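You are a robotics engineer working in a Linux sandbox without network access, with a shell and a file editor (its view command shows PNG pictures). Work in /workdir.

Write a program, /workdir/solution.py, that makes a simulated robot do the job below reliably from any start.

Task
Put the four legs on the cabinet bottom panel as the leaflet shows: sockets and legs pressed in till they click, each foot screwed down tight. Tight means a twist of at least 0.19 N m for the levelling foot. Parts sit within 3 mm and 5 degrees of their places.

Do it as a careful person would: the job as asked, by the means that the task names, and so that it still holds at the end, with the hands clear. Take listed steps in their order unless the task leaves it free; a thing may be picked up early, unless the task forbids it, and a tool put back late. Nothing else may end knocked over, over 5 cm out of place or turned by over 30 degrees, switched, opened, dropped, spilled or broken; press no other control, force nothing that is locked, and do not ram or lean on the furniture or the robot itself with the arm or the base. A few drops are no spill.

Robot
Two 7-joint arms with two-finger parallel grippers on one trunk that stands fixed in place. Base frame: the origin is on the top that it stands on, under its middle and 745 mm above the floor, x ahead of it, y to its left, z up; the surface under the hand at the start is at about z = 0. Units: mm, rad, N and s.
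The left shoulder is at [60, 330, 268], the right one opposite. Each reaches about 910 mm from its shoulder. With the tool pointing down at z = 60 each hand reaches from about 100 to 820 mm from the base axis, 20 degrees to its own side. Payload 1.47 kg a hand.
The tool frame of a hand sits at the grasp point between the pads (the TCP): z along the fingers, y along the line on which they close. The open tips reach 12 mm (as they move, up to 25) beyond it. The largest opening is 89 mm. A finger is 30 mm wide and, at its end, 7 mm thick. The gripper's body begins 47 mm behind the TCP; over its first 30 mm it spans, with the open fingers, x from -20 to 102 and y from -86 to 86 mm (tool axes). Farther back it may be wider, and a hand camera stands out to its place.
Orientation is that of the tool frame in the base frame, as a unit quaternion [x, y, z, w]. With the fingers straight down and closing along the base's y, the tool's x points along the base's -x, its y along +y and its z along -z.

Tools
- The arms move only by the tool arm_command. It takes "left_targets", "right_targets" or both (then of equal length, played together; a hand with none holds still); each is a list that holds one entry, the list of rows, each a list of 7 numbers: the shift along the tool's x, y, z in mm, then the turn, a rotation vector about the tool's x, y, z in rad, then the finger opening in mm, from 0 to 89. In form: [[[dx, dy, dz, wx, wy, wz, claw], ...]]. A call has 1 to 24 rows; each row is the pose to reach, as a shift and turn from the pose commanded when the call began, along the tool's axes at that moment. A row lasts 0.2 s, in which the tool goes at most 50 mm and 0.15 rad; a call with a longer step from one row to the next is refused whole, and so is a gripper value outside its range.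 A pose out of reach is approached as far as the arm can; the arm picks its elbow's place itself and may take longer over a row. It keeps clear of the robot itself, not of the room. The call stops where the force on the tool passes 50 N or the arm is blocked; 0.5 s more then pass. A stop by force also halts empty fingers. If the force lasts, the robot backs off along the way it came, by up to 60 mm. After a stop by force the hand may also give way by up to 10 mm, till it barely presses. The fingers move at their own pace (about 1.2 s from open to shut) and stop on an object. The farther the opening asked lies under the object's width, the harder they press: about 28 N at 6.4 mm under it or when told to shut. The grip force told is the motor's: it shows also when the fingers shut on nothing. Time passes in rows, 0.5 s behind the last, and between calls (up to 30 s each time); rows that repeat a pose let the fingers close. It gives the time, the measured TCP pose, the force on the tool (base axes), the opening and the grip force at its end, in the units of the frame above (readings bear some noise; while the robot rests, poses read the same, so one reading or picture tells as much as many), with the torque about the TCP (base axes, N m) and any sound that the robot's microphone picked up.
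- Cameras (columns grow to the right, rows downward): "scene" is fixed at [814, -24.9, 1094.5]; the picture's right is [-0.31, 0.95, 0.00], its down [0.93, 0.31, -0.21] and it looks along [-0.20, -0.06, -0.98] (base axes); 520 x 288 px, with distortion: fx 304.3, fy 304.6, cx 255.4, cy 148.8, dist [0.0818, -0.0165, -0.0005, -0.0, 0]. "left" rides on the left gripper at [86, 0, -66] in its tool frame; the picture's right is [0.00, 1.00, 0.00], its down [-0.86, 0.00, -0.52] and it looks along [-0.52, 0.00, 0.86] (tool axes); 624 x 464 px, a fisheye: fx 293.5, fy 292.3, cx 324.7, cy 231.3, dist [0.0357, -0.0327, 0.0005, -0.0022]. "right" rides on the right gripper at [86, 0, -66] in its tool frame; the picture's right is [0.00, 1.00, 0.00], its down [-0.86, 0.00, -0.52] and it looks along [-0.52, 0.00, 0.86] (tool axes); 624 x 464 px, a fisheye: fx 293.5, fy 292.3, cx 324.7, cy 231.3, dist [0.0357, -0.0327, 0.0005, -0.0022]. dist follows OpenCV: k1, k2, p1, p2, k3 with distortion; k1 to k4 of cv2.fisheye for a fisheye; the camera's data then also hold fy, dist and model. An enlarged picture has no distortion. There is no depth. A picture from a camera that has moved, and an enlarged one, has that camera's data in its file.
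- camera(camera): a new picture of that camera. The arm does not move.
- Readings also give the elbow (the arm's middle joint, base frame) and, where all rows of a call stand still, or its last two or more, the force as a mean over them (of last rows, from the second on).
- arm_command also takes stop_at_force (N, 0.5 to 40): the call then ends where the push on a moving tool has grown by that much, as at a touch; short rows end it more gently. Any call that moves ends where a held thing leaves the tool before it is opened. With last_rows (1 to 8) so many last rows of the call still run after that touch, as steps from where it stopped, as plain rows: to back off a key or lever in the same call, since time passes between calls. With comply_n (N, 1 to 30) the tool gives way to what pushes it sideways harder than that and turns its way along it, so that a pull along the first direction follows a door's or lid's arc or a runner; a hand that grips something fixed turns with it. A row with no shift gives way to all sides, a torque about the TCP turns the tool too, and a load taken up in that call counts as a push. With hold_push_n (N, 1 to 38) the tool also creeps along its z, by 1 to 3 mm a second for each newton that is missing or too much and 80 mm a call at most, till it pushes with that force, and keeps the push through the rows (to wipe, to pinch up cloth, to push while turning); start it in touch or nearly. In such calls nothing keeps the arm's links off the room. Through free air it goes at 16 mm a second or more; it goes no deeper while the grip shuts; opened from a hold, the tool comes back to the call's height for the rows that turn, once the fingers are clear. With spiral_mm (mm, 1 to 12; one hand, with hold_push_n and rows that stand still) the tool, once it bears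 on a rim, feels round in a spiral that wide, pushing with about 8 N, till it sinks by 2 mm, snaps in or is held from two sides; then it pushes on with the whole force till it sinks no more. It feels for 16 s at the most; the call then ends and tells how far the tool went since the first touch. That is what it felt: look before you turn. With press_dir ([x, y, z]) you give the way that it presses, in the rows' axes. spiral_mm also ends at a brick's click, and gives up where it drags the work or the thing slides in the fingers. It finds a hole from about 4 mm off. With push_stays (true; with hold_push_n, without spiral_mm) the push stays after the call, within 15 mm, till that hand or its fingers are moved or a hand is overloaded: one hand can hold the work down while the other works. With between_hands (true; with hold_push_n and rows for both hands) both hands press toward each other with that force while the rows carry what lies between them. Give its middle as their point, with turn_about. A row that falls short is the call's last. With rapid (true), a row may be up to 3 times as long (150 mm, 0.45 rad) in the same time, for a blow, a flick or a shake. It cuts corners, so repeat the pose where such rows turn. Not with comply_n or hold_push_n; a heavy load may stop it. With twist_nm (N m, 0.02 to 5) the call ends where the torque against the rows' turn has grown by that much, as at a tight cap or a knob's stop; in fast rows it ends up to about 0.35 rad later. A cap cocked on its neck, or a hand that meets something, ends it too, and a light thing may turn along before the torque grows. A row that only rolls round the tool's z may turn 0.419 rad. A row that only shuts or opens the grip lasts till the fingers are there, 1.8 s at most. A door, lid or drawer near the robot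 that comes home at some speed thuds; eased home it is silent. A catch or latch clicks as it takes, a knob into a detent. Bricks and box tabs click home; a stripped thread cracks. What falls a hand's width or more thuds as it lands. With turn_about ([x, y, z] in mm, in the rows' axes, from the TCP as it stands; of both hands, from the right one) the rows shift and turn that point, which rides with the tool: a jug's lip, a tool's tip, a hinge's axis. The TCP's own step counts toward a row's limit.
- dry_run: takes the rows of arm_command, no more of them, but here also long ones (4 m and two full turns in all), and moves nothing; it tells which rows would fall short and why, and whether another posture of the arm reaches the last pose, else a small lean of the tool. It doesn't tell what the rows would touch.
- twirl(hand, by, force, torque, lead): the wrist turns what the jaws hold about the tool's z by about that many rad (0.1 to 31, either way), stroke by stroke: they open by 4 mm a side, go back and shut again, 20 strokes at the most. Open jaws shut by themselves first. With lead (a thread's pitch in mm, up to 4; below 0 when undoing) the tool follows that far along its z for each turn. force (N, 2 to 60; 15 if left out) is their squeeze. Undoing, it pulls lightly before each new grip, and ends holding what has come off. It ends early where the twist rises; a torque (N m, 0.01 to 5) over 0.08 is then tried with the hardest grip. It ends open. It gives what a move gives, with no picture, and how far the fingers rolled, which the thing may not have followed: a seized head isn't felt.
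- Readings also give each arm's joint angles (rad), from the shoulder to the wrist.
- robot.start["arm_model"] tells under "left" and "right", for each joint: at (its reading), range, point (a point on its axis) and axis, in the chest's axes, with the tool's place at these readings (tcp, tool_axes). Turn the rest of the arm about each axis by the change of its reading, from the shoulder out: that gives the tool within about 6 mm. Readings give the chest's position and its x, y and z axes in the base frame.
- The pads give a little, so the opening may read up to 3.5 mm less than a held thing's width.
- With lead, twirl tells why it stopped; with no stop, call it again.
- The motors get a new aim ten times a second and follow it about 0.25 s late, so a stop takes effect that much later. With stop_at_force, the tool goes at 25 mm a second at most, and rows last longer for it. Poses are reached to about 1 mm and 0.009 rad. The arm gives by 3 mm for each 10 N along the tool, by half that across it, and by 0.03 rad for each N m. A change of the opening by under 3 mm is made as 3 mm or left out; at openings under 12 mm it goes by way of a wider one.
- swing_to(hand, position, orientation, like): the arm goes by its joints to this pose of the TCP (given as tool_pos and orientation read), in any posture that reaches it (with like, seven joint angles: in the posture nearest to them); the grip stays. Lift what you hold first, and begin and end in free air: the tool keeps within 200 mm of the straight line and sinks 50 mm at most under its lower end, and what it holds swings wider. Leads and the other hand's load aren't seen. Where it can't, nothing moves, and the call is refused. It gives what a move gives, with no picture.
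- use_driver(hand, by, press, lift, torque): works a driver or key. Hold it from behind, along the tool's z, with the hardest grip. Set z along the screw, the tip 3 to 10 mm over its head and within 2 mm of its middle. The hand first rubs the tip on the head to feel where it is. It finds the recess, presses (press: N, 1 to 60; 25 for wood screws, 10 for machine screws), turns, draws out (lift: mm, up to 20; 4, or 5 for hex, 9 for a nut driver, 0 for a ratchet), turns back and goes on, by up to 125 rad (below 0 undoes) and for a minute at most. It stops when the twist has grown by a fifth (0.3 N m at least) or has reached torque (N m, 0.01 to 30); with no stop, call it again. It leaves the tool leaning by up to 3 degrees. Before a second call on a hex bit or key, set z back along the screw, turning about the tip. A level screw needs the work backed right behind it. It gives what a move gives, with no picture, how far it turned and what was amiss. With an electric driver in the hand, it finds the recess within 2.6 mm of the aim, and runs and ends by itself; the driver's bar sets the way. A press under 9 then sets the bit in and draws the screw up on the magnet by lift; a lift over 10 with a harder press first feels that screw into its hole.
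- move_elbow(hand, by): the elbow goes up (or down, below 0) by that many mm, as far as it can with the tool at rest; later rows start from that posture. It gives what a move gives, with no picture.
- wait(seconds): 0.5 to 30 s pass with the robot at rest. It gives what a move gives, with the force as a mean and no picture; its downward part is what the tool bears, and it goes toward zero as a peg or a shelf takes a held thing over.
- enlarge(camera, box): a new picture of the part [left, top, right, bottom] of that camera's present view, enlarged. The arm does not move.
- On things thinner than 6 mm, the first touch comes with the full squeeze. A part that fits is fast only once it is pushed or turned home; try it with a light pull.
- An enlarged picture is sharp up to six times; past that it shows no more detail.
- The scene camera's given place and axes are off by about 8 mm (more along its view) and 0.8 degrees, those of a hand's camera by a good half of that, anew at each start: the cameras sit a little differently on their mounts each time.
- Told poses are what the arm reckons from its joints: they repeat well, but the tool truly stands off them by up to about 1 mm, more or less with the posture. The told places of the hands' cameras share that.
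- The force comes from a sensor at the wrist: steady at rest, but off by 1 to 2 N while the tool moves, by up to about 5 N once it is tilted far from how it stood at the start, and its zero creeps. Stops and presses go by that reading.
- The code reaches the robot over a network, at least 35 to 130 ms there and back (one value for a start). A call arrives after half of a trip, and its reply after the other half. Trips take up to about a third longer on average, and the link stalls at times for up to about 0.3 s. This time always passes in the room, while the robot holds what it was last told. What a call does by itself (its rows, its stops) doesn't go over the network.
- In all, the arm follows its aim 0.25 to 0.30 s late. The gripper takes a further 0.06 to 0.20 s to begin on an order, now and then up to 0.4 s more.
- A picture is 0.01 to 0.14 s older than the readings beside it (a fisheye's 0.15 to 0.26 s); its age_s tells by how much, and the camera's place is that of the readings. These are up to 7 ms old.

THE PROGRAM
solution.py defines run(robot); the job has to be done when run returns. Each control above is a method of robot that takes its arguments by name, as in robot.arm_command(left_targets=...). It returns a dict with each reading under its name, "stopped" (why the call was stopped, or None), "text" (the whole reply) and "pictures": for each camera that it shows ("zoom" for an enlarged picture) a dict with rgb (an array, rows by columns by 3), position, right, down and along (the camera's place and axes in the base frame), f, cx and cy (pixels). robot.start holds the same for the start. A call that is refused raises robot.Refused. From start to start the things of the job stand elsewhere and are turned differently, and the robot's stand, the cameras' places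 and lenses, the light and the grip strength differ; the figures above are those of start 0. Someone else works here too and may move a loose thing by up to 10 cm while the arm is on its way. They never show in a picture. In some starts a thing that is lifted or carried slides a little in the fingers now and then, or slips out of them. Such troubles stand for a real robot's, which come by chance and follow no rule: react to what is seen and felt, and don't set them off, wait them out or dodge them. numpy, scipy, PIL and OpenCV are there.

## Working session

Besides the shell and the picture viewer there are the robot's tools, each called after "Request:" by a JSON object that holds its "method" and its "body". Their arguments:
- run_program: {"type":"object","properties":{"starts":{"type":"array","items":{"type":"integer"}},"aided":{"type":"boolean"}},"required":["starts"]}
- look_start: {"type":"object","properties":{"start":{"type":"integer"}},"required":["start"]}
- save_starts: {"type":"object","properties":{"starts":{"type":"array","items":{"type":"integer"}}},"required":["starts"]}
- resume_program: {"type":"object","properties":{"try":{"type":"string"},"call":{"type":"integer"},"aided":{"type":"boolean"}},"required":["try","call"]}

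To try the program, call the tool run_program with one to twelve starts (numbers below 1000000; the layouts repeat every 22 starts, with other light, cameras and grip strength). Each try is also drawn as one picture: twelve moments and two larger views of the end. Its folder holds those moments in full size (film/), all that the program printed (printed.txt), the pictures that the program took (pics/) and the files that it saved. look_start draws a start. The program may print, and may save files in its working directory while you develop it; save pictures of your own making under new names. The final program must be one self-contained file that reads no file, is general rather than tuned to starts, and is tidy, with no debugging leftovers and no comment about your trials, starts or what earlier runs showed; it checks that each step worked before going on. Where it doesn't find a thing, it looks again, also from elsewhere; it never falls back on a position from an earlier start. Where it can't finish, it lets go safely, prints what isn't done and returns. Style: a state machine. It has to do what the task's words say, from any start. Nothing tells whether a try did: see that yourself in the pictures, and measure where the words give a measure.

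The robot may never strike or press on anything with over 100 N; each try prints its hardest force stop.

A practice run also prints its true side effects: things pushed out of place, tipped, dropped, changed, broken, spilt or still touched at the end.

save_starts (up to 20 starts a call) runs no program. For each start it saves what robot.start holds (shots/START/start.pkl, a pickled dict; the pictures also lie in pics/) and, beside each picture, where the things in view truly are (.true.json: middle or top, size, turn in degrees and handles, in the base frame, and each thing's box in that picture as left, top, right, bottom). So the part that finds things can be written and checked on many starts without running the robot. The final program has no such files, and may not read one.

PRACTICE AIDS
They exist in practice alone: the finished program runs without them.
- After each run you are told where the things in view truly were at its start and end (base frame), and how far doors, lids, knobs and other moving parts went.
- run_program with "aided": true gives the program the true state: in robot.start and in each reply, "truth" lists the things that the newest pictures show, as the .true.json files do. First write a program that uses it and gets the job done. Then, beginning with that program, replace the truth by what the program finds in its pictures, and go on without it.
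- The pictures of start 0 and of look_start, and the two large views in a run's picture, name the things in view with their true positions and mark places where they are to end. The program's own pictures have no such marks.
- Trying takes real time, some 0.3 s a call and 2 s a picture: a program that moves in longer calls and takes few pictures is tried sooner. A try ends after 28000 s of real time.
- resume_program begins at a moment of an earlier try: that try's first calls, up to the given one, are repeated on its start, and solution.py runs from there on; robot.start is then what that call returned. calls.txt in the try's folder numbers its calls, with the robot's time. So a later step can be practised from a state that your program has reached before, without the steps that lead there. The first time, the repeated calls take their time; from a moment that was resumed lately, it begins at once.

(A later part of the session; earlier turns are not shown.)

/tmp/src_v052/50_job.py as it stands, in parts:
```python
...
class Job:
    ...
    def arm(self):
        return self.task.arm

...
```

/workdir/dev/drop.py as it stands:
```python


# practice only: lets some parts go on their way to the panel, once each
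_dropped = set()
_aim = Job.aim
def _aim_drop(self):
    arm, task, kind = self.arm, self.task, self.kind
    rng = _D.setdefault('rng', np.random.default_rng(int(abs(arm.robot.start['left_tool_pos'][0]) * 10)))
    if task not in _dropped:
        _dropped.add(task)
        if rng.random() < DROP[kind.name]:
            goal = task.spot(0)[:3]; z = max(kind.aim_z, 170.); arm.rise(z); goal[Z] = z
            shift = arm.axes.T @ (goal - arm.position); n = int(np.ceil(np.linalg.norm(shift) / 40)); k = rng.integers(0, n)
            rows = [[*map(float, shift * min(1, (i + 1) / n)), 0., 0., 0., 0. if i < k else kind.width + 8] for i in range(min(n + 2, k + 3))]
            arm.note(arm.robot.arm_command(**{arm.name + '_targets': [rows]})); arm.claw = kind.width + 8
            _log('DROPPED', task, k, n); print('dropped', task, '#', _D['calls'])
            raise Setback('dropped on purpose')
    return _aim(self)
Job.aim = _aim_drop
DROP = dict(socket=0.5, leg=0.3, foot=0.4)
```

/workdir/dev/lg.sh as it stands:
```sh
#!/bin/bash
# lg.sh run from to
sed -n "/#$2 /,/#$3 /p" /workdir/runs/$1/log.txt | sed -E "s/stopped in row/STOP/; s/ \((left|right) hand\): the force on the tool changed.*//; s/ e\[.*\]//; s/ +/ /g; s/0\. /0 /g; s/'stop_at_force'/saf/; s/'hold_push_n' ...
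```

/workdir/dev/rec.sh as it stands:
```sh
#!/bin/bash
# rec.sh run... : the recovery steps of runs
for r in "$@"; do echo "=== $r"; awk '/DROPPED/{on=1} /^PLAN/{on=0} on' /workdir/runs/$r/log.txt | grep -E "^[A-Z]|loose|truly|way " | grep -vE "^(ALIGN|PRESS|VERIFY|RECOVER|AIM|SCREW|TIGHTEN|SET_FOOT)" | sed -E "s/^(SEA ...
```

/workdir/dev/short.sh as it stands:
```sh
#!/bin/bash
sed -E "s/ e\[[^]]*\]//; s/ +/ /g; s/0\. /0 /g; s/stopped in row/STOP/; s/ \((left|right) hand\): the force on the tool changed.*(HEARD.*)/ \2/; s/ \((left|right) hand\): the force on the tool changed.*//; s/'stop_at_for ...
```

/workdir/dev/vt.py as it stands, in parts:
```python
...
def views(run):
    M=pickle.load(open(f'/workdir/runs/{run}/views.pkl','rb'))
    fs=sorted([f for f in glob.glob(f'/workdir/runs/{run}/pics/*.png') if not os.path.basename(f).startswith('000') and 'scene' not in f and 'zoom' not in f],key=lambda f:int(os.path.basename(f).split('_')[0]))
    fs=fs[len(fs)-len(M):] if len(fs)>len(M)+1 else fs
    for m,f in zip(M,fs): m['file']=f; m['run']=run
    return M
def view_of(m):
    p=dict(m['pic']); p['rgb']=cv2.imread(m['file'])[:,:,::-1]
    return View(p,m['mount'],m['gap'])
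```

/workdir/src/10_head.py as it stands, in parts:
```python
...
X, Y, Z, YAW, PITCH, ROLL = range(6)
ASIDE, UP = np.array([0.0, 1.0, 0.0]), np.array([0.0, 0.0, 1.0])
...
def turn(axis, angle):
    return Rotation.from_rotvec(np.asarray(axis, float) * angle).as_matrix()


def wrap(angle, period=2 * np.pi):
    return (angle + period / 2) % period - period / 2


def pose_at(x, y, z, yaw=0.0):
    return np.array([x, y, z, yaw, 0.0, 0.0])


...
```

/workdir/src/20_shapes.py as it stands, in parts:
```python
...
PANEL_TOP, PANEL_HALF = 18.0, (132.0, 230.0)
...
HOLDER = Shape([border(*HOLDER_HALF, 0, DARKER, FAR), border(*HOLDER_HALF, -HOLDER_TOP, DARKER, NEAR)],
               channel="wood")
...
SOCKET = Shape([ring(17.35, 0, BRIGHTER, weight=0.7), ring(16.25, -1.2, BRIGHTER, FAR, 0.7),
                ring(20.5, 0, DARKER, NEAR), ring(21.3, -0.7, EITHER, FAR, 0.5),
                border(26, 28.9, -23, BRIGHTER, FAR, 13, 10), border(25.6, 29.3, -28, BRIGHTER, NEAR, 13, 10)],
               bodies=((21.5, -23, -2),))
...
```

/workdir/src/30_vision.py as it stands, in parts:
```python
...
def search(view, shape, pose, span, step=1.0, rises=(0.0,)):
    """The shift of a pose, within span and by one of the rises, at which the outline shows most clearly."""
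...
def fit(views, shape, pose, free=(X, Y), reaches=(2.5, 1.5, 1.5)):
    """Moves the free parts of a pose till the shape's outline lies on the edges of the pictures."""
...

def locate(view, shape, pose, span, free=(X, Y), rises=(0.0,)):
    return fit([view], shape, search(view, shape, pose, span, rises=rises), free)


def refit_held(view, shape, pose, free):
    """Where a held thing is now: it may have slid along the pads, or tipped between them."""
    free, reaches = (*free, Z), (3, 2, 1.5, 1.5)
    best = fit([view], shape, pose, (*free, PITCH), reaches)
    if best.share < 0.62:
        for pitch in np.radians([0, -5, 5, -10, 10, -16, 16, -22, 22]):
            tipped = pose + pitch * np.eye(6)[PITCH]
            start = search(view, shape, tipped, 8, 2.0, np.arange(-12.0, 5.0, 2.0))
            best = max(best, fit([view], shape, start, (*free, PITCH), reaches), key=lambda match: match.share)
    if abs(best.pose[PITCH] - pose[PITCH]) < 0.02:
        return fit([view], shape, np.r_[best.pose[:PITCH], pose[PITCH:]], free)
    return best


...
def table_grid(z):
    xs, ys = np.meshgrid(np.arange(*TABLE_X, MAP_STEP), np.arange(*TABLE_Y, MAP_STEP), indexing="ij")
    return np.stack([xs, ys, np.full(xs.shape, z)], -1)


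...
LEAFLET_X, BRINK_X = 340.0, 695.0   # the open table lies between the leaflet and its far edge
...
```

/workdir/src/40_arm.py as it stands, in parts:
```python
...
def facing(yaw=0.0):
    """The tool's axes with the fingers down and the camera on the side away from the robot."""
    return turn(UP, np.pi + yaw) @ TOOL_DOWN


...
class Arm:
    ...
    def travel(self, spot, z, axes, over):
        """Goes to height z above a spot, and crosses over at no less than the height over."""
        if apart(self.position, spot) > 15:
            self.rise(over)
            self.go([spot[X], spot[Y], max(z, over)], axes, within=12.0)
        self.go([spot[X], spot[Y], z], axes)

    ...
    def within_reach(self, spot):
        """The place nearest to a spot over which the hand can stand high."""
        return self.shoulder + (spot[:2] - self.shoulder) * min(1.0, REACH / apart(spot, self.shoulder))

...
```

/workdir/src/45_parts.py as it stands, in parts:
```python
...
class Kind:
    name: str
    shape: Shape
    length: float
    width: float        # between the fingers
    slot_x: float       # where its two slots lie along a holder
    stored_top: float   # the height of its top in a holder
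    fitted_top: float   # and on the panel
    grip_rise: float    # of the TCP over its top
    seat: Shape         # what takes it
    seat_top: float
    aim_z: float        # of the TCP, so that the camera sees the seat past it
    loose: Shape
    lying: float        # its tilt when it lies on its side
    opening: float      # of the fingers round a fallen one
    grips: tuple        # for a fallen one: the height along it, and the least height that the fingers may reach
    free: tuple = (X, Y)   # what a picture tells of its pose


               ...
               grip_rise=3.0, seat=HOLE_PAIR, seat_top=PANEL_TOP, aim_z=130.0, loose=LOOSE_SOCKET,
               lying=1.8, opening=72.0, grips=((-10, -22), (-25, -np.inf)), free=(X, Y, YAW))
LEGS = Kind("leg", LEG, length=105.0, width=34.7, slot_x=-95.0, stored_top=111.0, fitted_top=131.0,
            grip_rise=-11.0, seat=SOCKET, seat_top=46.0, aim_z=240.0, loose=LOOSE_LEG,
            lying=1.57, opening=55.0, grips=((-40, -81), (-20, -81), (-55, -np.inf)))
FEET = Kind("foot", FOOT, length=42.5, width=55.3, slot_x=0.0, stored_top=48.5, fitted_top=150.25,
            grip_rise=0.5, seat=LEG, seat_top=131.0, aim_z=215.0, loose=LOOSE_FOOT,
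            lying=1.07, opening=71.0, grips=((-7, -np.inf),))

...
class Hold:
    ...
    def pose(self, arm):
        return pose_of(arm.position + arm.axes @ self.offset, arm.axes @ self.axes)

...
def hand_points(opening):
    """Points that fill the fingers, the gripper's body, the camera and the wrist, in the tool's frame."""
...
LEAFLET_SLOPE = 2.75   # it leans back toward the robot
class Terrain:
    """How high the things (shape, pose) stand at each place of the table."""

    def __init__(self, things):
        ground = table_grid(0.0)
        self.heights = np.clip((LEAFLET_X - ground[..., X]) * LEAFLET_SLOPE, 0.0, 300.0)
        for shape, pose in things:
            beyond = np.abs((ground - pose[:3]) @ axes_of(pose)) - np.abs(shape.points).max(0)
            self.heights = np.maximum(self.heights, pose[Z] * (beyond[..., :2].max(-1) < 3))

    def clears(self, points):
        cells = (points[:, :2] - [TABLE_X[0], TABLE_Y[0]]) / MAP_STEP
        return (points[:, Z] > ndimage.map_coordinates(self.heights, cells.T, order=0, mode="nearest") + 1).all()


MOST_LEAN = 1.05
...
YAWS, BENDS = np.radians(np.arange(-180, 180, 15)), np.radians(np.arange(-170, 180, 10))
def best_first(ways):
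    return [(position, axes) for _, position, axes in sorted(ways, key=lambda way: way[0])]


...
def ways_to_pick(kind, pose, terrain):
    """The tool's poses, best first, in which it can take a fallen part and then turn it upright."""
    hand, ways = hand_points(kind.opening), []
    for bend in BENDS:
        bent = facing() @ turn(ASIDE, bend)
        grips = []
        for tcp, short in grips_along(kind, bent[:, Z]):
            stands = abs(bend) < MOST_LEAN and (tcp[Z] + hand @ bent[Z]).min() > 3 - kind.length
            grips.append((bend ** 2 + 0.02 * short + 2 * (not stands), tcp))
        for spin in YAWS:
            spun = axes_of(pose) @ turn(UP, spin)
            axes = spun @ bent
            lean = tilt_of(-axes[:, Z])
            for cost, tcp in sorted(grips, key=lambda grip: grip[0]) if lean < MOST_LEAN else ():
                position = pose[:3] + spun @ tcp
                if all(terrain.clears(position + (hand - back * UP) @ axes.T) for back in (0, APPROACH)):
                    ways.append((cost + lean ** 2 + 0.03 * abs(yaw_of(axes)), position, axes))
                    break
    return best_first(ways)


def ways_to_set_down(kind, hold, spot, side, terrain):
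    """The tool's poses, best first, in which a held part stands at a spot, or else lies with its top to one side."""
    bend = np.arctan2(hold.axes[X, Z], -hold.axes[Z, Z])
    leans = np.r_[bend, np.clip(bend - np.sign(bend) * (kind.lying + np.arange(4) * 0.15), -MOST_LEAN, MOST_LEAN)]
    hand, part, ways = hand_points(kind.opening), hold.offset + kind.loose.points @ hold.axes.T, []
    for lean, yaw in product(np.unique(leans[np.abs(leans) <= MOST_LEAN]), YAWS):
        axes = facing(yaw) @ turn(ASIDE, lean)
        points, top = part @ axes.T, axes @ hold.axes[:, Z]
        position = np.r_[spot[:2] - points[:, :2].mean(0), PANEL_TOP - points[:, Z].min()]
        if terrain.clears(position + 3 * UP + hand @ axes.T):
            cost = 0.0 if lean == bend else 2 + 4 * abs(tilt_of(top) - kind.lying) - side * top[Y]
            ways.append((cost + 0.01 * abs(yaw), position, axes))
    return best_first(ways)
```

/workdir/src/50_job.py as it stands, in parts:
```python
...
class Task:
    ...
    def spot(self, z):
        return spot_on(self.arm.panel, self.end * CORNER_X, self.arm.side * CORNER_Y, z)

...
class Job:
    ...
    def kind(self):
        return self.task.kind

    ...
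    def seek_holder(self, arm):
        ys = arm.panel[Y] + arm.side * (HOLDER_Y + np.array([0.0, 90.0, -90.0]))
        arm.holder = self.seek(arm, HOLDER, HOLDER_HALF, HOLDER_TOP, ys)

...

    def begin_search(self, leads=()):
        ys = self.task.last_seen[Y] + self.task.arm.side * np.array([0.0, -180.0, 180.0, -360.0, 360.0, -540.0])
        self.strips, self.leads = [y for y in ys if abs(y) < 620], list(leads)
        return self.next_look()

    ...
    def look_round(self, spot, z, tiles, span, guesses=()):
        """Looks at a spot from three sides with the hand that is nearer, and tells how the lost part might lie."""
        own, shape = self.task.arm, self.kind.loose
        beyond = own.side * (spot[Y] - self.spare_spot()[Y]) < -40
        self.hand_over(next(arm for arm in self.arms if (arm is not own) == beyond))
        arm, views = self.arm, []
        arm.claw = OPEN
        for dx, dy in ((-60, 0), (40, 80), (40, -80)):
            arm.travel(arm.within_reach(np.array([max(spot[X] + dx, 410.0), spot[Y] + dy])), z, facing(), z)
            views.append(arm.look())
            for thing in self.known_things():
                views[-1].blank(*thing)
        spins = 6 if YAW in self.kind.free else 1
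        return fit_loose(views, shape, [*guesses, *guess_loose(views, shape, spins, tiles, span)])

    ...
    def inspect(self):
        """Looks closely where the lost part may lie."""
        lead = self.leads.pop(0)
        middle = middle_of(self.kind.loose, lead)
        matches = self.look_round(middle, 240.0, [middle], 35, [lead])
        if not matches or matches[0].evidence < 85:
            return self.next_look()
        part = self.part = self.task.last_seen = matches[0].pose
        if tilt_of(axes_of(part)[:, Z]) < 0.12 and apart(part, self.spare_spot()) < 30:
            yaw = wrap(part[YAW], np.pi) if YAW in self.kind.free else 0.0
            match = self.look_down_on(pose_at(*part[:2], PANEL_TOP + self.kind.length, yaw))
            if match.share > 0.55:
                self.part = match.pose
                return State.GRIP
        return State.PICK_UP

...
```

```bash
cd /workdir; dev/rec.sh 054_start22 054_start23 054_start24 | cut -c1-200; dev/lg.sh 054_start23 119 130 | dev/short.sh 220; dev/lg.sh 054_start24 290 299 | dev/short.sh 220
```

```text
=== 054_start22

DROPPED the near left socket 6 8
SEARCH | loose [427.11 124.26 37.55] tilt 1 yaw -180 share 0.68 ev 163 | loose [442.91 96.86 51.83] tilt 109 yaw -35 share 0.32 ev 6 | truly [[426.0, 123.0, 38.0], 90.0, 0)]
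INSPECT | loose [426.43 124.37 36.35] tilt 0 yaw -180 share 0.69 ev 166 | truly [[426.0, 123.0, 38.0], 90.0, 0)]
PICK_UP | way [0] of 115 [426.33 124.34 60.85] yaw -15 lean 0
SET_DOWN | way [0] of 24 [487.14 -74.36 62.37] yaw -0 lean 0
INSPECT | loose [486.73 -74.01 36.35] tilt 1 yaw -165 share 0.76 ev 196 | truly [[486.0, -75.0, 38.0], 105.0, 0)]
GRIP
DROPPED the far right leg 3 6
SEARCH | loose [ 474.36 -257.13 34.52] tilt 92 yaw -60 share 0.63 ev 154 | loose [ 502.55 -243.2 61.15] tilt 177 yaw -6 share 0.41 ev 42 | truly [[475.0, -257.0, 37.0], -49.0, 92)]
INSPECT | loose [ 474.89 -257.28 35.11] tilt 92 yaw -61 share 0.65 ev 150 | truly [[475.0, -257.0, 37.0], -49.0, 92)]
PICK_UP | way [0] of 23 [ 469.72 -258.56 53.65] yaw 29 lean 23
SET_DOWN | way [0] of 84 [486.11 -83.2 57.92] yaw 90 lean 20
INSPECT | loose [485.23 -78.7 35.49] tilt 93 yaw -0 share 0.81 ev 223 | truly [[485.0, -78.0, 37.0], 11.0, 92)]
PICK_UP | way [0] of 30 [483.87 -89.74 50.26] yaw 90 lean 43
SET_DOWN | way [5] of 64 [496.09 -85.38 81.37] yaw -45 lean -50
INSPECT | loose [487.01 -75.58 70.56] tilt 0 yaw -134 share 0.85 ev 208 | loose [460.27 -55.56 49.26] tilt 85 yaw 54 share 0.23 ev -34 | truly [[487.0, -76.0, 71.0], 141.0, 0)]
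GRIP
DROPPED the near left foot 3 6
SEARCH | loose [436.19 171.84 20.39] tilt 2 yaw -115 share 0.60 ev 85 | loose [689.33 52.99 26.71] tilt 81 yaw 91 share 0.65 ev 71 | truly [[435.0, 171.0, 21.0], 94.0, 0)]
INSPECT | loose [436.18 171.12 20.67] tilt 2 yaw -115 share 0.69 ev 106 | loose [414.99 207.19 30.05] tilt 70 yaw -92 share 0.29 ev -4 | truly [[435.0, 171.0, 21.0], 94.0, 0)]
PICK_UP | way [0] of 31 [435.08 171.06 49.9 ] yaw 65 lean 2
SET_DOWN | way [0] of 30 [487. -74.87 69.03] yaw -0 lean -0
INSPECT | loose [487.86 -74.93 38.53] tilt 3 yaw -180 share 0.80 ev 132 | truly [[486.0, -75.0, 39.0], 29.0, 0)]
GRIP

=== 054_start23

DROPPED the far left socket 2 4
SEARCH | loose [615.22 71.18 24.1 ] tilt 101 yaw 94 share 0.61 ev 88 | loose [340.31 -71.43 50.62] tilt 123 yaw -75 share 0.32 ev 5 | truly [[616.0, 70.0, 25.0], -178.0, 101)]
INSPECT | loose [615.87 69.82 24.2 ] tilt 103 yaw 84 share 0.48 ev 58 | truly [[616.0, 70.0, 25.0], -178.0, 101)]
SEARCH | loose [ 341.64 -208.44 60.27] tilt 112 yaw 73 share 0.30 ev 1 | truly [[616.0, 70.0, 25.0], -178.0, 101)]
SEARCH | loose [616.94 72.01 25.54] tilt 100 yaw 141 share 0.62 ev 119 | truly [[616.0, 70.0, 25.0], -178.0, 101)]
INSPECT | loose [615.52 70.2 25.43] tilt 102 yaw 98 share 0.54 ev 78 | truly [[616.0, 70.0, 25.0], -178.0, 101)]
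SEARCH | loose [ 349.91 -293.41 80.68] tilt 88 yaw 1 share 0.35 ev 12 | loose [ 691.85 -395.9 30.82] tilt 98 yaw -105 share 0.28 ev -4 | truly [[616.0, 70.0, 25.0], -178.0, 101)]
SEARCH | loose [432.05 430.99 31.11] tilt 91 yaw -0 share 0.45 ev 59 | loose [526.03 443.36 24.34] tilt 89 yaw -11 share 0.45 ev 46 | truly [[616.0, 70.0, 25.0], -178.0, 101)]
INSPECT
SETBACK stopped in row 4 (left hand): the force on the tool passed its limit at 52 N (the readings are from after the stop); the c
FIND
SEARCH | loose [615.08 70.66 24.93] tilt 101 yaw 90 share 0.59 ev 83 | loose [640.09 30.31 31.61] tilt 92 yaw -85 share 0.40 ev 26 | truly [[616.0, 70.0, 25.0], -178.0, 101)]
INSPECT | loose [615.76 70.16 24.58] tilt 102 yaw 84 share 0.54 ev 76 | truly [[616.0, 70.0, 25.0], -178.0, 101)]
SEARCH | loose [ 343.1 -276.4 62.4] tilt 111 yaw 166 share 0.36 ev 12 | truly [[616.0, 70.0, 25.0], -178.0, 101)]
SEARCH | loose [616.66 71.6 25.99] tilt 100 yaw 136 share 0.57 ev 100 | truly [[616.0, 70.0, 25.0], -178.0, 101)]
INSPECT | loose [615.29 71.12 23.63] tilt 100 yaw 92 share 0.60 ev 106 | truly [[616.0, 70.0, 25.0], -178.0, 101)]
PICK_UP | way [0] of 25 [615.03 77.21 34.22] yaw -87 lean 50
SET_DOWN | way [0] of 31 [ 484.97 -106.51 53.71] yaw -90 lean 53
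INSPECT | loose [ 483.96 -114.85 38.65] tilt 101 yaw 89 share 0.65 ev 124 | truly [[485.0, -115.0, 43.0], 179.0, 101)]
PICK_UP | way [0] of 37 [ 484.04 -108.63 49.17] yaw -91 lean 51
SET_DOWN
SETBACK stopped in row 7 (left hand): the held thing left the tool; the commanded pose is now the measured one
FIND
SEARCH | loose [483.99 -99.78 41.68] tilt 100 yaw 60 share 0.65 ev 119 | loose [ 346.17 -169.08 68.1 ] tilt 126 yaw -36 share 0.49 ev 44 | truly [[484.0, -100.0, 43.0], 180.0, 101)]
INSPECT | loose [483.25 -99.88 41.62] tilt 101 yaw 83 share 0.63 ev 115 | truly [[484.0, -100.0, 43.0], 180.0, 101)]
PICK_UP | way [0] of 49 [483.42 -97.45 48.94] yaw -90 lean 51
SET_DOWN | way [0] of 32 [ 485.21 -110.28 50.58] yaw -90 lean 53
INSPECT | loose [ 484.84 -113.74 38. ] tilt 101 yaw 92 share 0.68 ev 132 | truly [[487.0, -114.0, 43.0], 180.0, 101)]
PICK_UP | way [0] of 33 [ 484.77 -107.46 48.47] yaw -90 lean 51
SET_DOWN | way [0] of 31 [ 485.98 -105.68 53.22] yaw -90 lean 53
INSPECT | loose [ 486.27 -112.89 42.77] tilt 102 yaw 81 share 0.55 ev 86 | truly [[487.0, -113.0, 43.0], 179.0, 101)]
PICK_UP | way [0] of 54 [ 486.54 -110.38 50.06] yaw -91 lean 52
SET_DOWN | way [0] of 32 [ 486.01 -110.05 50.17] yaw -90 lean 53
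INSPECT | loose [ 486.53 -119.81 39.21] tilt 110 yaw 98 share 0.57 ev 83 | truly [[488.0, -118.0, 43.0], -180.0, 101)]
SEARCH | loose [ 486.6 -118.93 38.11] tilt 104 yaw 8 share 0.65 ev 110 | loose [ 341.12 -175.97 70.81] tilt 53 yaw 85 share 0.42 ev 26 | truly [[488.0, -118.0, 43.0], -180.0, 101)]
INSPECT | loose [ 487.33 -117.92 40.84] tilt 102 yaw 4 share 0.62 ev 105 | truly [[488.0, -118.0, 43.0], -180.0, 101)]
PICK_UP | way [0] of 47 [ 488.17 -111.45 51.17] yaw -90 lean 52
SET_DOWN | way [0] of 31 [ 485.23 -105.18 58.47] yaw -90 lean 53
INSPECT | loose [ 486.93 -113.42 40.85] tilt 101 yaw 3 share 0.56 ev 91 | truly [[487.0, -114.0, 43.0], -180.0, 101)]
PICK_UP | way [0] of 46 [ 487.8 -107.09 51.25] yaw -90 lean 52
SET_DOWN | way [0] of 32 [ 485.49 -105.53 58.97] yaw -90 lean 53
GIVE_UP
PARK the far left socket

=== 054_start24

DROPPED the near right socket 7 8
SEARCH | loose [ 421.81 -230.45 37.53] tilt 26 yaw -165 share 0.88 ev 264 | truly [[422.0, -231.0, 37.0], 105.0, 26)]
INSPECT | loose [ 421.28 -230.72 36.33] tilt 25 yaw -165 share 0.81 ev 225 | truly [[422.0, -231.0, 37.0], 105.0, 26)]
PICK_UP | way [0] of 117 [ 428.72 -227.63 59.38] yaw 2 lean -16
SET_DOWN | way [0] of 24 [481.91 -76.07 61.77] yaw -0 lean 10
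INSPECT | loose [483.29 -76.2 36.06] tilt 1 yaw -165 share 0.78 ev 203 | truly [[484.0, -76.0, 38.0], 105.0, 0)]
GRIP
DROPPED the near left leg 1 6
FIND
SEARCH | loose [355.63 149.29 55.88] tilt 131 yaw -143 share 0.48 ev 72 | truly [[327.0, 165.0, 19.0], 9.0, 92)]
INSPECT | loose [344.83 170.13 47.37] tilt 122 yaw -151 share 0.41 ev 50 | truly [[327.0, 165.0, 19.0], 9.0, 92)]
INSPECT | loose [344.55 175.85 53.1 ] tilt 133 yaw -146 share 0.40 ev 43 | truly [[327.0, 165.0, 19.0], 9.0, 92)]
SEARCH | loose [344.45 -12.22 78.5 ] tilt 129 yaw -51 share 0.34 ev 18 | loose [341.21 73.46 63.21] tilt 99 yaw -15 share 0.33 ev 10 | truly [[327.0, 165.0, 19.0], 9.0, 92)]
SEARCH | loose [352.25 446.78 66.24] tilt 173 yaw 55 share 0.50 ev 57 | loose [384.93 436.79 55.48] tilt 169 yaw 115 share 0.38 ev 24 | truly [[327.0, 165.0, 19.0], 9.0, 92)]
INSPECT
SETBACK stopped in row 3 (left hand): the force on the tool passed its limit at 70 N (the readings are from after the stop); the c
FIND
SEARCH | loose [358.95 172.2 61.6 ] tilt 133 yaw -128 share 0.42 ev 52 | truly [[327.0, 165.0, 19.0], 9.0, 92)]
SEARCH | loose [352.05 72.56 74.64] tilt 132 yaw -53 share 0.40 ev 30 | truly [[327.0, 165.0, 19.0], 9.0, 92)]
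SEARCH | loose [343.25 445.63 57.12] tilt 25 yaw -94 share 0.48 ev 55 | loose [373.45 445.27 11.03] tilt 98 yaw 90 share 0.40 ev 40 | truly [[327.0, 165.0, 19.0], 9.0, 92)]
INSPECT
SETBACK stopped in row 3 (left hand): the force on the tool passed its limit at 53 N (the readings are from after the stop); the c
FIND
SEARCH | loose [355.69 149.21 56.77] tilt 131 yaw -143 share 0.42 ev 48 | loose [340.7 186.3 42.07] tilt 47 yaw 51 share 0.36 ev 26 | truly [[327.0, 165.0, 19.0], 9.0, 92)]
SEARCH | loose [347.24 69.66 69.64] tilt 114 yaw -27 share 0.42 ev 37 | truly [[327.0, 165.0, 19.0], 9.0, 92)]
SEARCH | loose [387.2 444.86 56.46] tilt 34 yaw 102 share 0.49 ev 65 | loose [343.59 444.7 17.99] tilt 102 yaw -92 share 0.48 ev 54 | truly [[327.0, 165.0, 19.0], 9.0, 92)]
INSPECT
SETBACK stopped in row 3 (left hand): the force on the tool passed its limit at 75 N (the readings are from after the stop); the c
FIND
SEARCH | loose [359.35 171.36 62.34] tilt 134 yaw -129 share 0.47 ev 69 | loose [341.96 142.05 29.49] tilt 84 yaw -173 share 0.36 ev 26 | truly [[327.0, 165.0, 19.0], 9.0, 92)]
INSPECT | loose [344.45 176.37 54.89] tilt 134 yaw -146 share 0.40 ev 44 | truly [[327.0, 165.0, 19.0], 9.0, 92)]
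SEARCH | loose [353.28 76.64 75.27] tilt 131 yaw -50 share 0.35 ev 15 | loose [342.14 -21.47 90.01] tilt 35 yaw 144 share 0.29 ev -4 | truly [[327.0, 165.0, 19.0], 9.0, 92)]
SEARCH | loose [391.53 446.14 46.71] tilt 125 yaw -87 share 0.50 ev 68 | loose [354.24 446.48 68. ] tilt 174 yaw 54 share 0.52 ev 65 | truly [[327.0, 165.0, 19.0], 9.0, 92)]
INSPECT
SETBACK stopped in row 3 (left hand): the force on the tool passed its limit at 66 N (the readings are from after the stop); the c
FIND
GIVE_UP
PARK the near left leg

 #119 272.7 l n6 [ -24.44 -180.41 -0.65 0 0 0 76. ] -> [459.7, 354.2, 299.7] tilt[-2 0] F[0.5, 0.4, 0.3] T[-0.05, 0.08, 0.0] g75.9 j7 0.03 
 #120 look 39 left 
 #121 274.5 l n5 [100.46 -80.46 -0.5 0 0 0 76. ] -> [560.2, 435.2, 300.9] tilt[-4 2] F[0.5, 0.5, 0.3] T[-0.08, 0.08, 0.0] g75.9 j7 -0.25 
 #122 look 40 left 
 #123 276.4 l n6 [ -0.52 160.34 0.58 0 0 0 76. ] -> [559.8, 274.7, 300.4] tilt[-2 2] F[0.5, 0.6, 0.2] T[-0.09, 0.07, -0.01] g75.9 j7 0.09 
 #124 look 41 left [('leg socket', [573.0, 236.0, 31.0], 93.0, 0)]
 loose [432.05 430.99 31.11] tilt 91 yaw -0 share 0.45 ev 59
 loose [526.03 443.36 24.34] tilt 89 yaw -11 share 0.45 ev 46
 truly [('leg socket', [616.0, 70.0, 25.0], -178.0, 101)]
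INSPECT the far left socket
 #125 308.4 l n7 [-149.37 -156.47 61.01 0 0 0 76. ] -> [410.1, 430.9, 239.0] tilt[-2 0] F[0.4, 0.5, 0.4] T[-0.07, 0.07, -0.01] g75.9 j7 -0.09 
 #126 look 42 left 
 #127 310.0 l n4 [ 62.11 -79.97 -1.12 0 0 0 76. ] -> [463.1, 489.1, 235.9] tilt[-45 -43] F[-1.1, -2.3, 1.9] T[-0.22, 0.2, -0.04] g79.1 j7 -0.39 STOP 4 (left hand): the force on the tool passed its limit at 52 N (the read
SETBACK STOP 4 (left hand): the force on the tool passed its limit at 52 N (the readings are from after the stop); the commanded pose is now the measured one
RECOVER the far left socket
 #128 311.0 l n2 [ 0 0 0 0 0 0 89.] -> [462.7, 492.2, 234.9] tilt[-39 -29] F[0.3, 0.6, 0.2] T[-0.09, 0.04, 0.0] g88.9 j7 -0.38 
 #129 311.8 l n1 [ -0.75 0.62 -20.08 0 0 0 89. ] -> [462.2, 491.5, 254.4] tilt[-39 -29] F[0.4, 0.5, 0.4] T[-0.08, 0.05, -0.01] g88.9 j7 -0.37 
 #130 313.1 l n2 [ 0 0 0 0 0 0 76.] -> [462.3, 491.4, 254.6] tilt[-39 -29] F[0.3, 0.5, 0.2] T[-0.08, 0.03, -0.01] g75.9 j7 -0.37 
 #290 look 73 left 
 #291 440.4 l n6 [ -0.82 160.1 0.1 0 0 0 76. ] -> [559.9, 269.6, 299.9] tilt[2 0] F[0.0, 0.1, -0.1] T[-0.03, 0.0, 0.0] g76.0 j7 0.12 
 #292 look 74 left 
 loose [352.25 446.78 66.24] tilt 173 yaw 55 share 0.50 ev 57
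 loose [384.93 436.79 55.48] tilt 169 yaw 115 share 0.38 ev 24
 truly [('leg', [327.0, 165.0, 19.0], 9.0, 92)]
INSPECT the near left leg
 #293 457.3 l n7 [-150.02 -177.18 59.6 0 0 0 76. ] -> [409.8, 447.1, 240.0] tilt[0 0] F[0.3, 0.1, 0.0] T[-0.02, 0.04, -0.01] g76.0 j7 -0.26 
 #294 look 75 left 
 #295 458.6 l n3 [ 0.36 -79.68 0 0 0 0 76. ] -> [409.6, 527.2, 239.9] tilt[ 0 -2] F[0.3, 0.2, -0.4] T[-0.04, 0.04, 0.0] g76.4 j7 -0.44 
 #296 look 76 left 
 #297 459.8 l n6 [ 0.4 160.42 0.22 0 0 0 76. ] -> [410.1, 518.0, 238.3] tilt[18 14] F[0.1, 4.9, 0.7] T[-0.01, 0.01, -0.07] g79.6 j7 -0.40 STOP 3 (left hand): the force on the tool passed its limit at 70 N (the readings a
SETBACK STOP 3 (left hand): the force on the tool passed its limit at 70 N (the readings are from after the stop); the commanded pose is now the measured one
RECOVER the near left leg
 #298 460.8 l n2 [ 0 0 0 0 0 0 89.] -> [410.0, 515.8, 236.9] tilt[16 12] F[0.2, 0.1, 0.1] T[-0.02, 0.03, -0.01] g88.7 j7 -0.39 
 #299 461.6 l n1 [ 0.29 -0.21 -18.1 0 0 0 89. ] -> [410.3, 515.1, 254.7] tilt[16 12] F[0.2, 0.2, -0.2] T[-0.03, 0.02, -0.01] g88.7 j7 -0.39 
```

```bash
cd /workdir; dev/lg.sh 054_start25 190 216 | dev/short.sh 220;  dev/lg.sh 054_start25 272 276 | dev/short.sh 220; echo; dev/lg.sh 054_start23 200 216 | dev/short.sh 220
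```

```text
 #190 look 46 right [('leg socket', [580.0, -471.0, 31.0], 90.0, 0)]
 locate ['SOCKET'] [ 579.47 -472.55 50.43] [-0.55 0 0 ] moved [ 0.16 -0.57 0.43] share 0.99
 #191 281.9 r n2 [0 0 0 0 0 0 0.] -> [578.9, -471.8, 53.1] tilt[-4 -4] F[0.6, 0.6, 0.0] T[-0.09, 0.08, 0.01] g42.9 j7 -0.56 
 #192 283.1 r n3 [ -0.12 0.12 -30 0 0 0 0 ] -> [579.0, -472.2, 83.2] tilt[-2 -4] F[0.3, -0.1, -0.4] T[0.01, 0.04, 0.0] g42.9 j7 -0.52 
AIM the near right socket
 #193 284.3 r n3 [ -0.17 0.35 -86.8 0 0 0 0 ] -> [579.0, -471.9, 169.7] tilt[-4 -4] F[0.6, 0.1, -0.4] T[-0.02, 0.07, 0.0] g42.9 j7 -0.44 
 #194 286.8 r n9 [-176.51 -225.78 -0.5 0 0 0 0 ] -> [403.6, -244.6, 168.6] tilt[ 2 -8] F[0.6, 0.0, 0.1] T[-0.01, 0.07, 0.01] g20.5 j7 0.41 STOP 9 (right hand): the held thing left the tool; the commanded pose is now the 
SETBACK STOP 9 (right hand): the held thing left the tool; the commanded pose is now the measured one
RECOVER the near right socket
AIM the near right socket
 #195 287.9 r n2 [ 0.62 -0.2 38.6 0.01 0 0 0 ] -> [404.2, -245.1, 130.0] tilt[2 2] F[0.9, 0.1, 0.0] T[-0.03, 0.13, 0.0] g0.0 j7 0.38 
 #196 look 47 right [('leg socket', [403.0, -243.0, 38.0], 110.0, 0)]
SETBACK it has slipped out of the fingers
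RECOVER the near right socket
 #197 289.6 r n2 [ 0 0 0 0 0 0 16.] -> [404.2, -245.1, 130.0] tilt[4 2] F[0.8, 0.1, 0.0] T[-0.03, 0.12, 0.0] g16.0 j7 0.38 
 #198 291.3 r n6 [ 0.5 -0.25 -125. 0 0 0 16. ] -> [403.8, -244.3, 255.5] tilt[4 2] F[0.4, 0.2, 0.0] T[-0.05, 0.07, 0.0] g16.0 j7 0.42 
 #199 293.1 r n2 [ 0 0 0 0 0 0 76.] -> [403.9, -244.4, 255.1] tilt[4 2] F[0.7, 0.2, 0.1] T[-0.04, 0.09, 0.01] g75.5 j7 0.42 
VERIFY the near right socket
 #200 294.7 r n5 [ -0.13 0.58 134.1 0 0 0 76. ] -> [403.8, -245.3, 120.9] tilt[0 0] F[0.5, 0.1, -0.2] T[-0.03, 0.07, 0.01] g75.5 j7 0.37 
 #201 look 48 right [('leg socket', [403.0, -243.0, 38.0], 110.0, 0)]
 locate ['SOCKET'] [ 401.38 -244.09 55.39] [-2.97 0 0 ] moved [-2.92 0.62 9.39] share 0.55
GRIP the near right socket
 #202 295.8 r n2 [-2.42 -1.19 31.51 0 0 0.05 76. ] -> [402.0, -244.5, 89.0] tilt[-2 0] F[0.6, 0.1, 0.1] T[-0.02, 0.09, 0.01] g75.5 j7 0.39 
 #203 298.0 r n8 [ 0.06 -0 30.61 0 0 0 76. ] {saf: 6} -> [401.9, -243.8, 58.2] tilt[-2 2] F[0.7, 0.1, 0.2] T[-0.03, 0.1, 0.0] g75.5 j7 0.34 
 #204 look 49 right [('leg socket', [403.0, -243.0, 38.0], 110.0, 0)]
 locate ['SOCKET'] [ 401. -244.52 56.56] [-3.49 0 0 ] moved [-0.38 -0.42 1.17] share 0.58
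 #205 300.5 r n2 [0 0 0 0 0 0 0.] -> [401.8, -243.8, 58.3] tilt[0 2] F[0.8, -0.1, 0.4] T[-0.01, 0.12, 0.0] g42.9 j7 0.34 
 #206 301.9 r n4 [ -0 -0.06 -30 0 0 0 0 ] -> [402.1, -243.8, 88.8] tilt[0 2] F[0.2, 0.0, -0.2] T[-0.01, 0.03, 0.0] g42.9 j7 0.38 
AIM the near right socket
 #207 303.1 r n3 [ 2.25 0.71 -41.2 0 0 -0.05 0 ] -> [404.1, -244.5, 130.0] tilt[4 4] F[0.3, 0.3, -0.3] T[-0.05, 0.04, 0.0] g42.9 j7 0.38 
 #208 look 50 right [('leg socket', [405.0, -244.0, 109.0], 113.0, 1)]
 held moved [1.21 0.36 0.83] [-2.32 0 0 ] share 0.63
 locate ['HOLE_PAIR'] [ 404.31 -245.61 18. ] [-0.4 0 0 ] moved [ 0.01 -0.89 0 ] share 1.00
ALIGN the near right socket
 #209 304.4 r n3 [-0.85 1.45 63.9 0 0 -0.04 0 ] -> [403.2, -246.6, 66.0] tilt[-2 0] F[0.5, 0.2, -0.2] T[-0.05, 0.07, 0.01] g42.9 j7 0.26 
 #210 305.8 r n4 [ 0.33 -0.9 -0.09 0 0 0 0 ] -> [403.5, -245.3, 65.9] tilt[-2 0] F[0.3, 0.2, -0.5] T[-0.04, 0.05, 0.0] g42.9 j7 0.26 
 #211 look 51 right [('leg socket', [404.0, -245.0, 45.0], 115.0, 0)]
 held moved [-0.22 -0.37 -0.3 ] [0.29 0 0 ] share 0.67
PRESS_SOCKET the near right socket
 #212 307.8 r n10 [ 0.04 0 19.5 0 0 0 0 ] {saf: 4} -> [403.7, -245.2, 58.4] tilt[-2 0] F[0.6, 0.2, 0.1] T[-0.05, 0.09, 0.01] g42.9 j7 0.24 STOP 6
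 #213 309.4 r n5 [0 0 0 0 0 0 0.] {push: 8, 'comply_n': 1.5} -> [404.5, -244.7, 58.3] tilt[4 2] F[2.5, -0.2, 5.5] T[-0.02, 0.04, -0.01] g42.2 j7 0.25 
 #214 326.2 r n7 [0 0 0 0 0 0 0.] {push: 22, 'spiral_mm': 3} -> [407.2, -245.8, 57.5] tilt[0 0] F[-0.2, 0.0, 7.1] T[0.0, 0.15, 0.04] g42.2 j7 0.24 
SETBACK it doesn't go in
RECOVER the near right socket
 #215 327.1 r n1 [ 0 0 -45. 0 0 0 0.] -> [407.1, -246.1, 100.9] tilt[ 0 -2] F[0.2, 0.0, -0.3] T[0.0, 0.03, 0.0] g42.2 j7 0.30 
 #216 328.1 r n2 [ -0 0.06 -29.1 0 0 0 0 ] -> [407.8, -245.9, 130.0] tilt[ 0 -2] F[0.4, -0.1, -0.5] T[0.01, 0.05, 0.0] g42.2 j7 0.33 
 #272 432.9 r n2 [-0.95 -0.62 0.95 0 0 0.04 0 ] -> [403.2, -245.4, 64.5] tilt[0 2] F[0.9, -0.4, -0.3] T[0.06, 0.13, 0.0] g41.9 j7 0.10 
 #273 look 66 right [('leg socket', [404.0, -245.0, 45.0], 117.0, 0)]
 held moved [-0.08 0.46 0.37] [-1.46 0 0 ] share 0.66
GIVE_UP the near right socket
SET_DOWN the near right socket
 #274 435.4 r n8 [ 0.03 -0.38 -190.5 0 0 0 0 ] -> [403.1, -245.9, 255.7] tilt[-2 6] F[0.7, -0.5, -0.2] T[0.07, 0.11, 0.0] g12.5 j7 0.17 STOP 8 (right hand): the held thing left the tool; the commanded pose is now the mea
SETBACK STOP 8 (right hand): the held thing left the tool; the commanded pose is now the measured one
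SETBACK STOP 8 (right hand): the held thing left the tool; the commanded pose is now the measured one
PARK the near right socket
 #275 436.4 r n2 [ -0.07 -0.27 -44.3 0 0 0 0 ] -> [402.8, -245.7, 300.2] tilt[-2 6] F[0.8, -0.3, 0.1] T[0.04, 0.11, 0.0] g0.0 j7 0.17 
 #276 438.2 r n6 [ 51.2 191.75 -1.05 -0.01 0 0.17 0 ] -> [485.1, -426.9, 299.3] tilt[-2 -4] F[0.6, 0.1, -0.1] T[0.0, 0.09, 0.0] g0.0 j7 -0.15 

 #200 499.1 l n5 [100.6 -79.07 1.46 0 0 0 76. ] -> [526.7, -33.5, 239.0] tilt[2 0] F[0.1, 0.2, 0.4] T[-0.02, 0.02, -0.01] g76.6 j7 0.64 
 #201 look 62 left 
 #202 500.5 l n4 [-54.74 99.27 -1.11 0 0 0 76. ] -> [472.0, -133.9, 240.1] tilt[4 2] F[-0.1, 0.3, 0.2] T[-0.04, -0.02, -0.01] g76.6 j7 0.83 
 #203 look 63 left [('bottom panel', [485.0, -175.0, 9.0], 90.0, 0)]
 loose [ 483.96 -114.85 38.65] tilt 101 yaw 89 share 0.65 ev 124
 truly [('leg socket', [485.0, -115.0, 43.0], 179.0, 101)]
PICK_UP the far left socket
 #204 507.1 l n1 [ 0.06 -0.03 -14.9 0 0 0 72. ] -> [471.9, -133.1, 255.1] tilt[4 0] F[0.1, 0.0, 0.2] T[0.01, 0.02, -0.01] g72.1 j7 0.83 
 #205 508.8 l n2 [ 12.41 -37.36 0.15 0 0 0 72. ] -> [484.0, -96.5, 255.1] tilt[4 0] F[0.1, 0.3, 0.2] T[-0.04, 0.03, -0.02] g72.1 j7 0.77 
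 way [0] of 37 [ 484.04 -108.63 49.17] yaw -91 lean 51
 #207 510.4 l n4 [ 0 0 0 0 0 1.59 72. ] -> [484.1, -96.3, 254.8] tilt[ 3 -3] F[-0.2, 0.2, 0.0] T[-0.03, -0.02, -0.01] g72.1 j7 -0.75 
 #208 512.7 l n9 [-22.53 -0.11 -0.26 0 0.88 0 72. ] -> [484.3, -73.8, 255.1] tilt[ -9 -773] F[0.0, 1.2, 0.2] T[-0.1, -0.01, -0.02] g72.1 j7 -1.78 
 #209 515.1 l n9 [-137.15 0.45 112.65 0 0 -0.01 72. ] -> [484.8, -74.2, 77.1] tilt[ -7 -773] F[-0.2, 1.3, 0.2] T[-0.1, -0.03, 0.0] g72.1 j7 -2.27 
 #210 518.9 l n16 [ 0.22 0.43 44.34 0 0 0 72. ] {saf: 5} -> [483.3, -107.9, 50.3] tilt[ -7 -773] F[-0.2, 1.4, 0.4] T[-0.1, -0.04, 0.02] g72.1 j7 -2.31 
 #211 520.5 l n2 [0 0 0 0 0 0 0.] -> [484.0, -108.2, 50.1] tilt[ -7 -773] F[-0.2, 1.4, 0.6] T[-0.09, -0.02, 0.0] g58.1 j7 -2.31 
 #212 521.8 l n3 [ 23.2 0.01 -19.02 0 0 0 0 ] -> [483.9, -107.7, 79.3] tilt[ -9 -773] F[0.0, 1.3, 0.2] T[-0.07, -0.01, -0.02] g58.1 j7 -2.23 
SET_DOWN the far left socket
 #213 524.0 l n8 [ 135.75 0.26 -111.54 0 0 0 0 ] -> [483.9, -107.8, 254.7] tilt[ -9 -773] F[-0.2, 1.3, 0.1] T[-0.08, -0.02, 0.0] g58.1 j7 -1.72 
 #214 526.0 l n9 [ 0 0 0 0 -0.88 0 0 ] -> [483.6, -109.0, 255.5] tilt[ -2 -221] F[-0.1, 0.7, 0.3] T[-0.1, -0.01, -0.01] g6.3 j7 -0.87 STOP 7 (left hand): the held thing left the tool; the commanded pose is now the measur
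SETBACK STOP 7 (left hand): the held thing left the tool; the commanded pose is now the measured one
RECOVER the far left socket
 #215 527.8 l n2 [ 0 0 0 0 0 0 22.3] -> [483.6, -108.9, 255.4] tilt[ -2 -221] F[-0.1, 0.6, 0.3] T[-0.08, -0.01, -0.01] g22.0 j7 -0.87 
 #216 529.1 l n4 [ -0 -0 -45. 0 0 0 22.3] -> [483.6, -98.9, 299.7] tilt[ -2 -221] F[-0.1, 0.5, 0.4] T[-0.06, -0.01, -0.02] g22.0 j7 -0.87 
```

```bash
cd /workdir; python3 - <<'EOF'
def sub(path, old, new, count=1):
    s=open(path).read()
    assert s.count(old)>=1, (path, old)
    open(path,'w').write(s.replace(old,new,count))
p='src/30_vision.py'
sub(p,'''def locate(view, shape, pose, span, free=(X, Y), rises=(0.0,)):
    return fit([view], shape, search(view, shape, pose, span, rises=rises), free)
''','''def fit_turned(view, shape, pose, free, reaches=(2.5, 1.5, 1.5)):
    """A fit that also tries other yaws, where the yaw is free and the given one matches badly."""
    best = fit([view], shape, pose, free, reaches)
    if YAW in free and best.share < 0.75:
        for yaw in np.radians(np.arange(-84, 90, 12)):
            turned = fit([view], shape, best.pose + yaw * np.eye(6)[YAW], free, reaches)
            best = turned if turned.share > best.share + 0.02 else best
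    best.pose[YAW] = pose[YAW] + wrap(best.pose[YAW] - pose[YAW], np.pi)
    return best


def locate(view, shape, pose, span, free=(X, Y), rises=(0.0,)):
    return fit_turned(view, shape, search(view, shape, pose, span, rises=rises), free)
''')
sub(p,"    best = fit([view], shape, pose, (*free, PITCH), reaches)\n    if best.share < 0.62:","    best = fit_turned(view, shape, pose, (*free, PITCH), reaches)\n    if best.share < 0.62:")
sub(p,'''    best = fit([view], shape, pose, free, reaches)
    if YAW in free and best.share < 0.75:
        for yaw in np.radians(np.arange(-84, 90, 12)):
            turned = fit([view], shape, best.pose + yaw * np.eye(6)[YAW], free, reaches)
            best = turned if turned.share > best.share + 0.02 else best
    best.pose[YAW] = pose[YAW] + wrap(best.pose[YAW] - pose[YAW], np.pi)
    return best
''','''    best = first = fit([view], shape, pose, free, reaches)
    if YAW in free and first.share < 0.75:
        for yaw in np.radians(np.arange(-84, 90, 12)):
            turned = fit([view], shape, first.pose + yaw * np.eye(6)[YAW], free, reaches)
            best = turned if turned.share > max(best.share, first.share + 0.08) else best
    return best
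''')

p='src/45_parts.py'
sub(p,'''    lying: float        # its tilt when it lies on its side
''','''    rests: tuple        # the tilts at which it comes to rest
''')
sub(p,'lying=1.8, opening=72.0, grips=((-10, -22), (-25, -np.inf)), free','rests=(0.0, 0.45, 1.8), opening=72.0, grips=((-10, -22), (-4, -22), (-25, -np.inf)), free')
sub(p,'lying=1.57,','rests=(0.0, 1.57),')
sub(p,'lying=1.07,','rests=(0.0, 1.07),')
sub(p,'''    """How high the things (shape, pose) stand at each place of the table."""

    def __init__(self, things):
        ground = table_grid(0.0)
        self.heights = np.clip((LEAFLET_X - ground[..., X]) * LEAFLET_SLOPE, 0.0, 300.0)
''','''    """How high the things (shape, pose) stand at each place. The room beyond them is out of bounds."""

    def __init__(self, things):
        ground, ys = table_grid(0.0), [pose[Y] for shape, pose in things if shape is HOLDER]
        self.heights = np.clip((LEAFLET_X - ground[..., X]) * LEAFLET_SLOPE, 0.0, 300.0)
        self.heights[(ground[..., Y] < min(ys) - 150) | (ground[..., Y] > max(ys) + 150)] = 1000.0
        self.heights[ground[..., X] > BRINK_X + 110] = 1000.0
''')
s=open(p).read()
i=s.index('    leans = np.r_[bend'); j=s.index('    return best_first(ways)',i)
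s=s[:i]+'''    hand, part, ways = hand_points(kind.opening), hold.offset + kind.loose.points @ hold.axes.T, []
    for rest, off, yaw in product(kind.rests, (0.0, 0.06, 0.12, 0.3, 0.5), YAWS):
        lean = bend - np.copysign(rest + off, bend)
        if abs(lean) > MOST_LEAN or (rest == 0 and off > 0.15):
            continue
        axes = facing(yaw) @ turn(ASIDE, lean)
        points, top = part @ axes.T, axes @ hold.axes[:, Z]
        position = np.r_[spot[:2] - points[:, :2].mean(0), PANEL_TOP - points[:, Z].min()]
        if terrain.clears(position + 3 * UP + hand @ axes.T):
            ways.append((5 * (rest + off) - side * top[Y] + 0.01 * abs(yaw), position, axes))
'''+s[j:]
open(p,'w').write(s)

p='src/50_job.py'
sub(p,"np.array([0.0, 90.0, -90.0])","np.array([0.0, -80.0, 40.0])")
sub(p,'''        self.strips, self.leads = [y for y in ys if abs(y) < 620], list(leads)
''','''        self.strips, self.leads = [y for y in ys if abs(y - self.over_boards(y)) < 120], list(leads)
''')
sub(p,'''    def begin_search(''','''    def over_boards(self, y):
        """The y nearest to this one at which the hand keeps off what may stand beside the table."""
        return np.clip(y, self.arms[1].holder[Y] - 30, self.arms[0].holder[Y] + 30)

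    def begin_search(''')
sub(p,'''            arm.travel(arm.within_reach(np.array([max(spot[X] + dx, 410.0), spot[Y] + dy])), z, facing(), z)
''','''            place = np.array([np.clip(spot[X], 470.0, 570.0) + dx, self.over_boards(spot[Y] + dy)])
            arm.travel(arm.within_reach(place), z, facing(), z)
''')
sub(p,"matches[0].evidence < 85","matches[0].evidence < 70")
EOF
cat > /tmp/s4.py <<'EOF'
M=views('054_start25')
for i in (48,49,50,51):
    m=M[i]; v=view_of(m); t=[t for t in m['truth'] if t[0]=='leg socket' and np.hypot(t[1][0]-404,t[1][1]+245)<10][0]
    p=pose_at(t[1][0],t[1][1],t[1][2]+19.5,np.radians(-3))
    r=locate(v,SOCKET,p,4,(X,Y,YAW,Z)); r2=refit_held(v,SOCKET,p,(X,Y,YAW)); print(t,r.pose[:3],np.degrees(r.pose[3]),r.share,np.degrees(r2.pose[3]),r2.share)
EOF
dev/py.sh /tmp/s4.py; dev/build.sh dev/drop.py; awk 'length>120' src/*.py
```

```text
('leg socket', [403.0, -243.0, 38.0], 110.0, 0) [ 402.49 -244.18   56.69] 19.891779603010875 0.6988416988416989 19.89207230197114 0.6988416988416989
('leg socket', [403.0, -243.0, 38.0], 110.0, 0) [ 401.23 -244.47   56.72] -3.988010297364784 0.6115830115830115 19.87943441797346 0.6521400778210117
('leg socket', [405.0, -244.0, 109.0], 113.0, 1) [ 404.18 -244.85  128.81] -3.189192224889158 0.6507317073170731 22.7051162905757 0.6734299516908211
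('leg socket', [404.0, -245.0, 45.0], 115.0, 0) [ 403.28 -246.08   64.37] -3.6264697020089316 0.6507177033492823 -0.09682599971023953 0.6526829268292682
```

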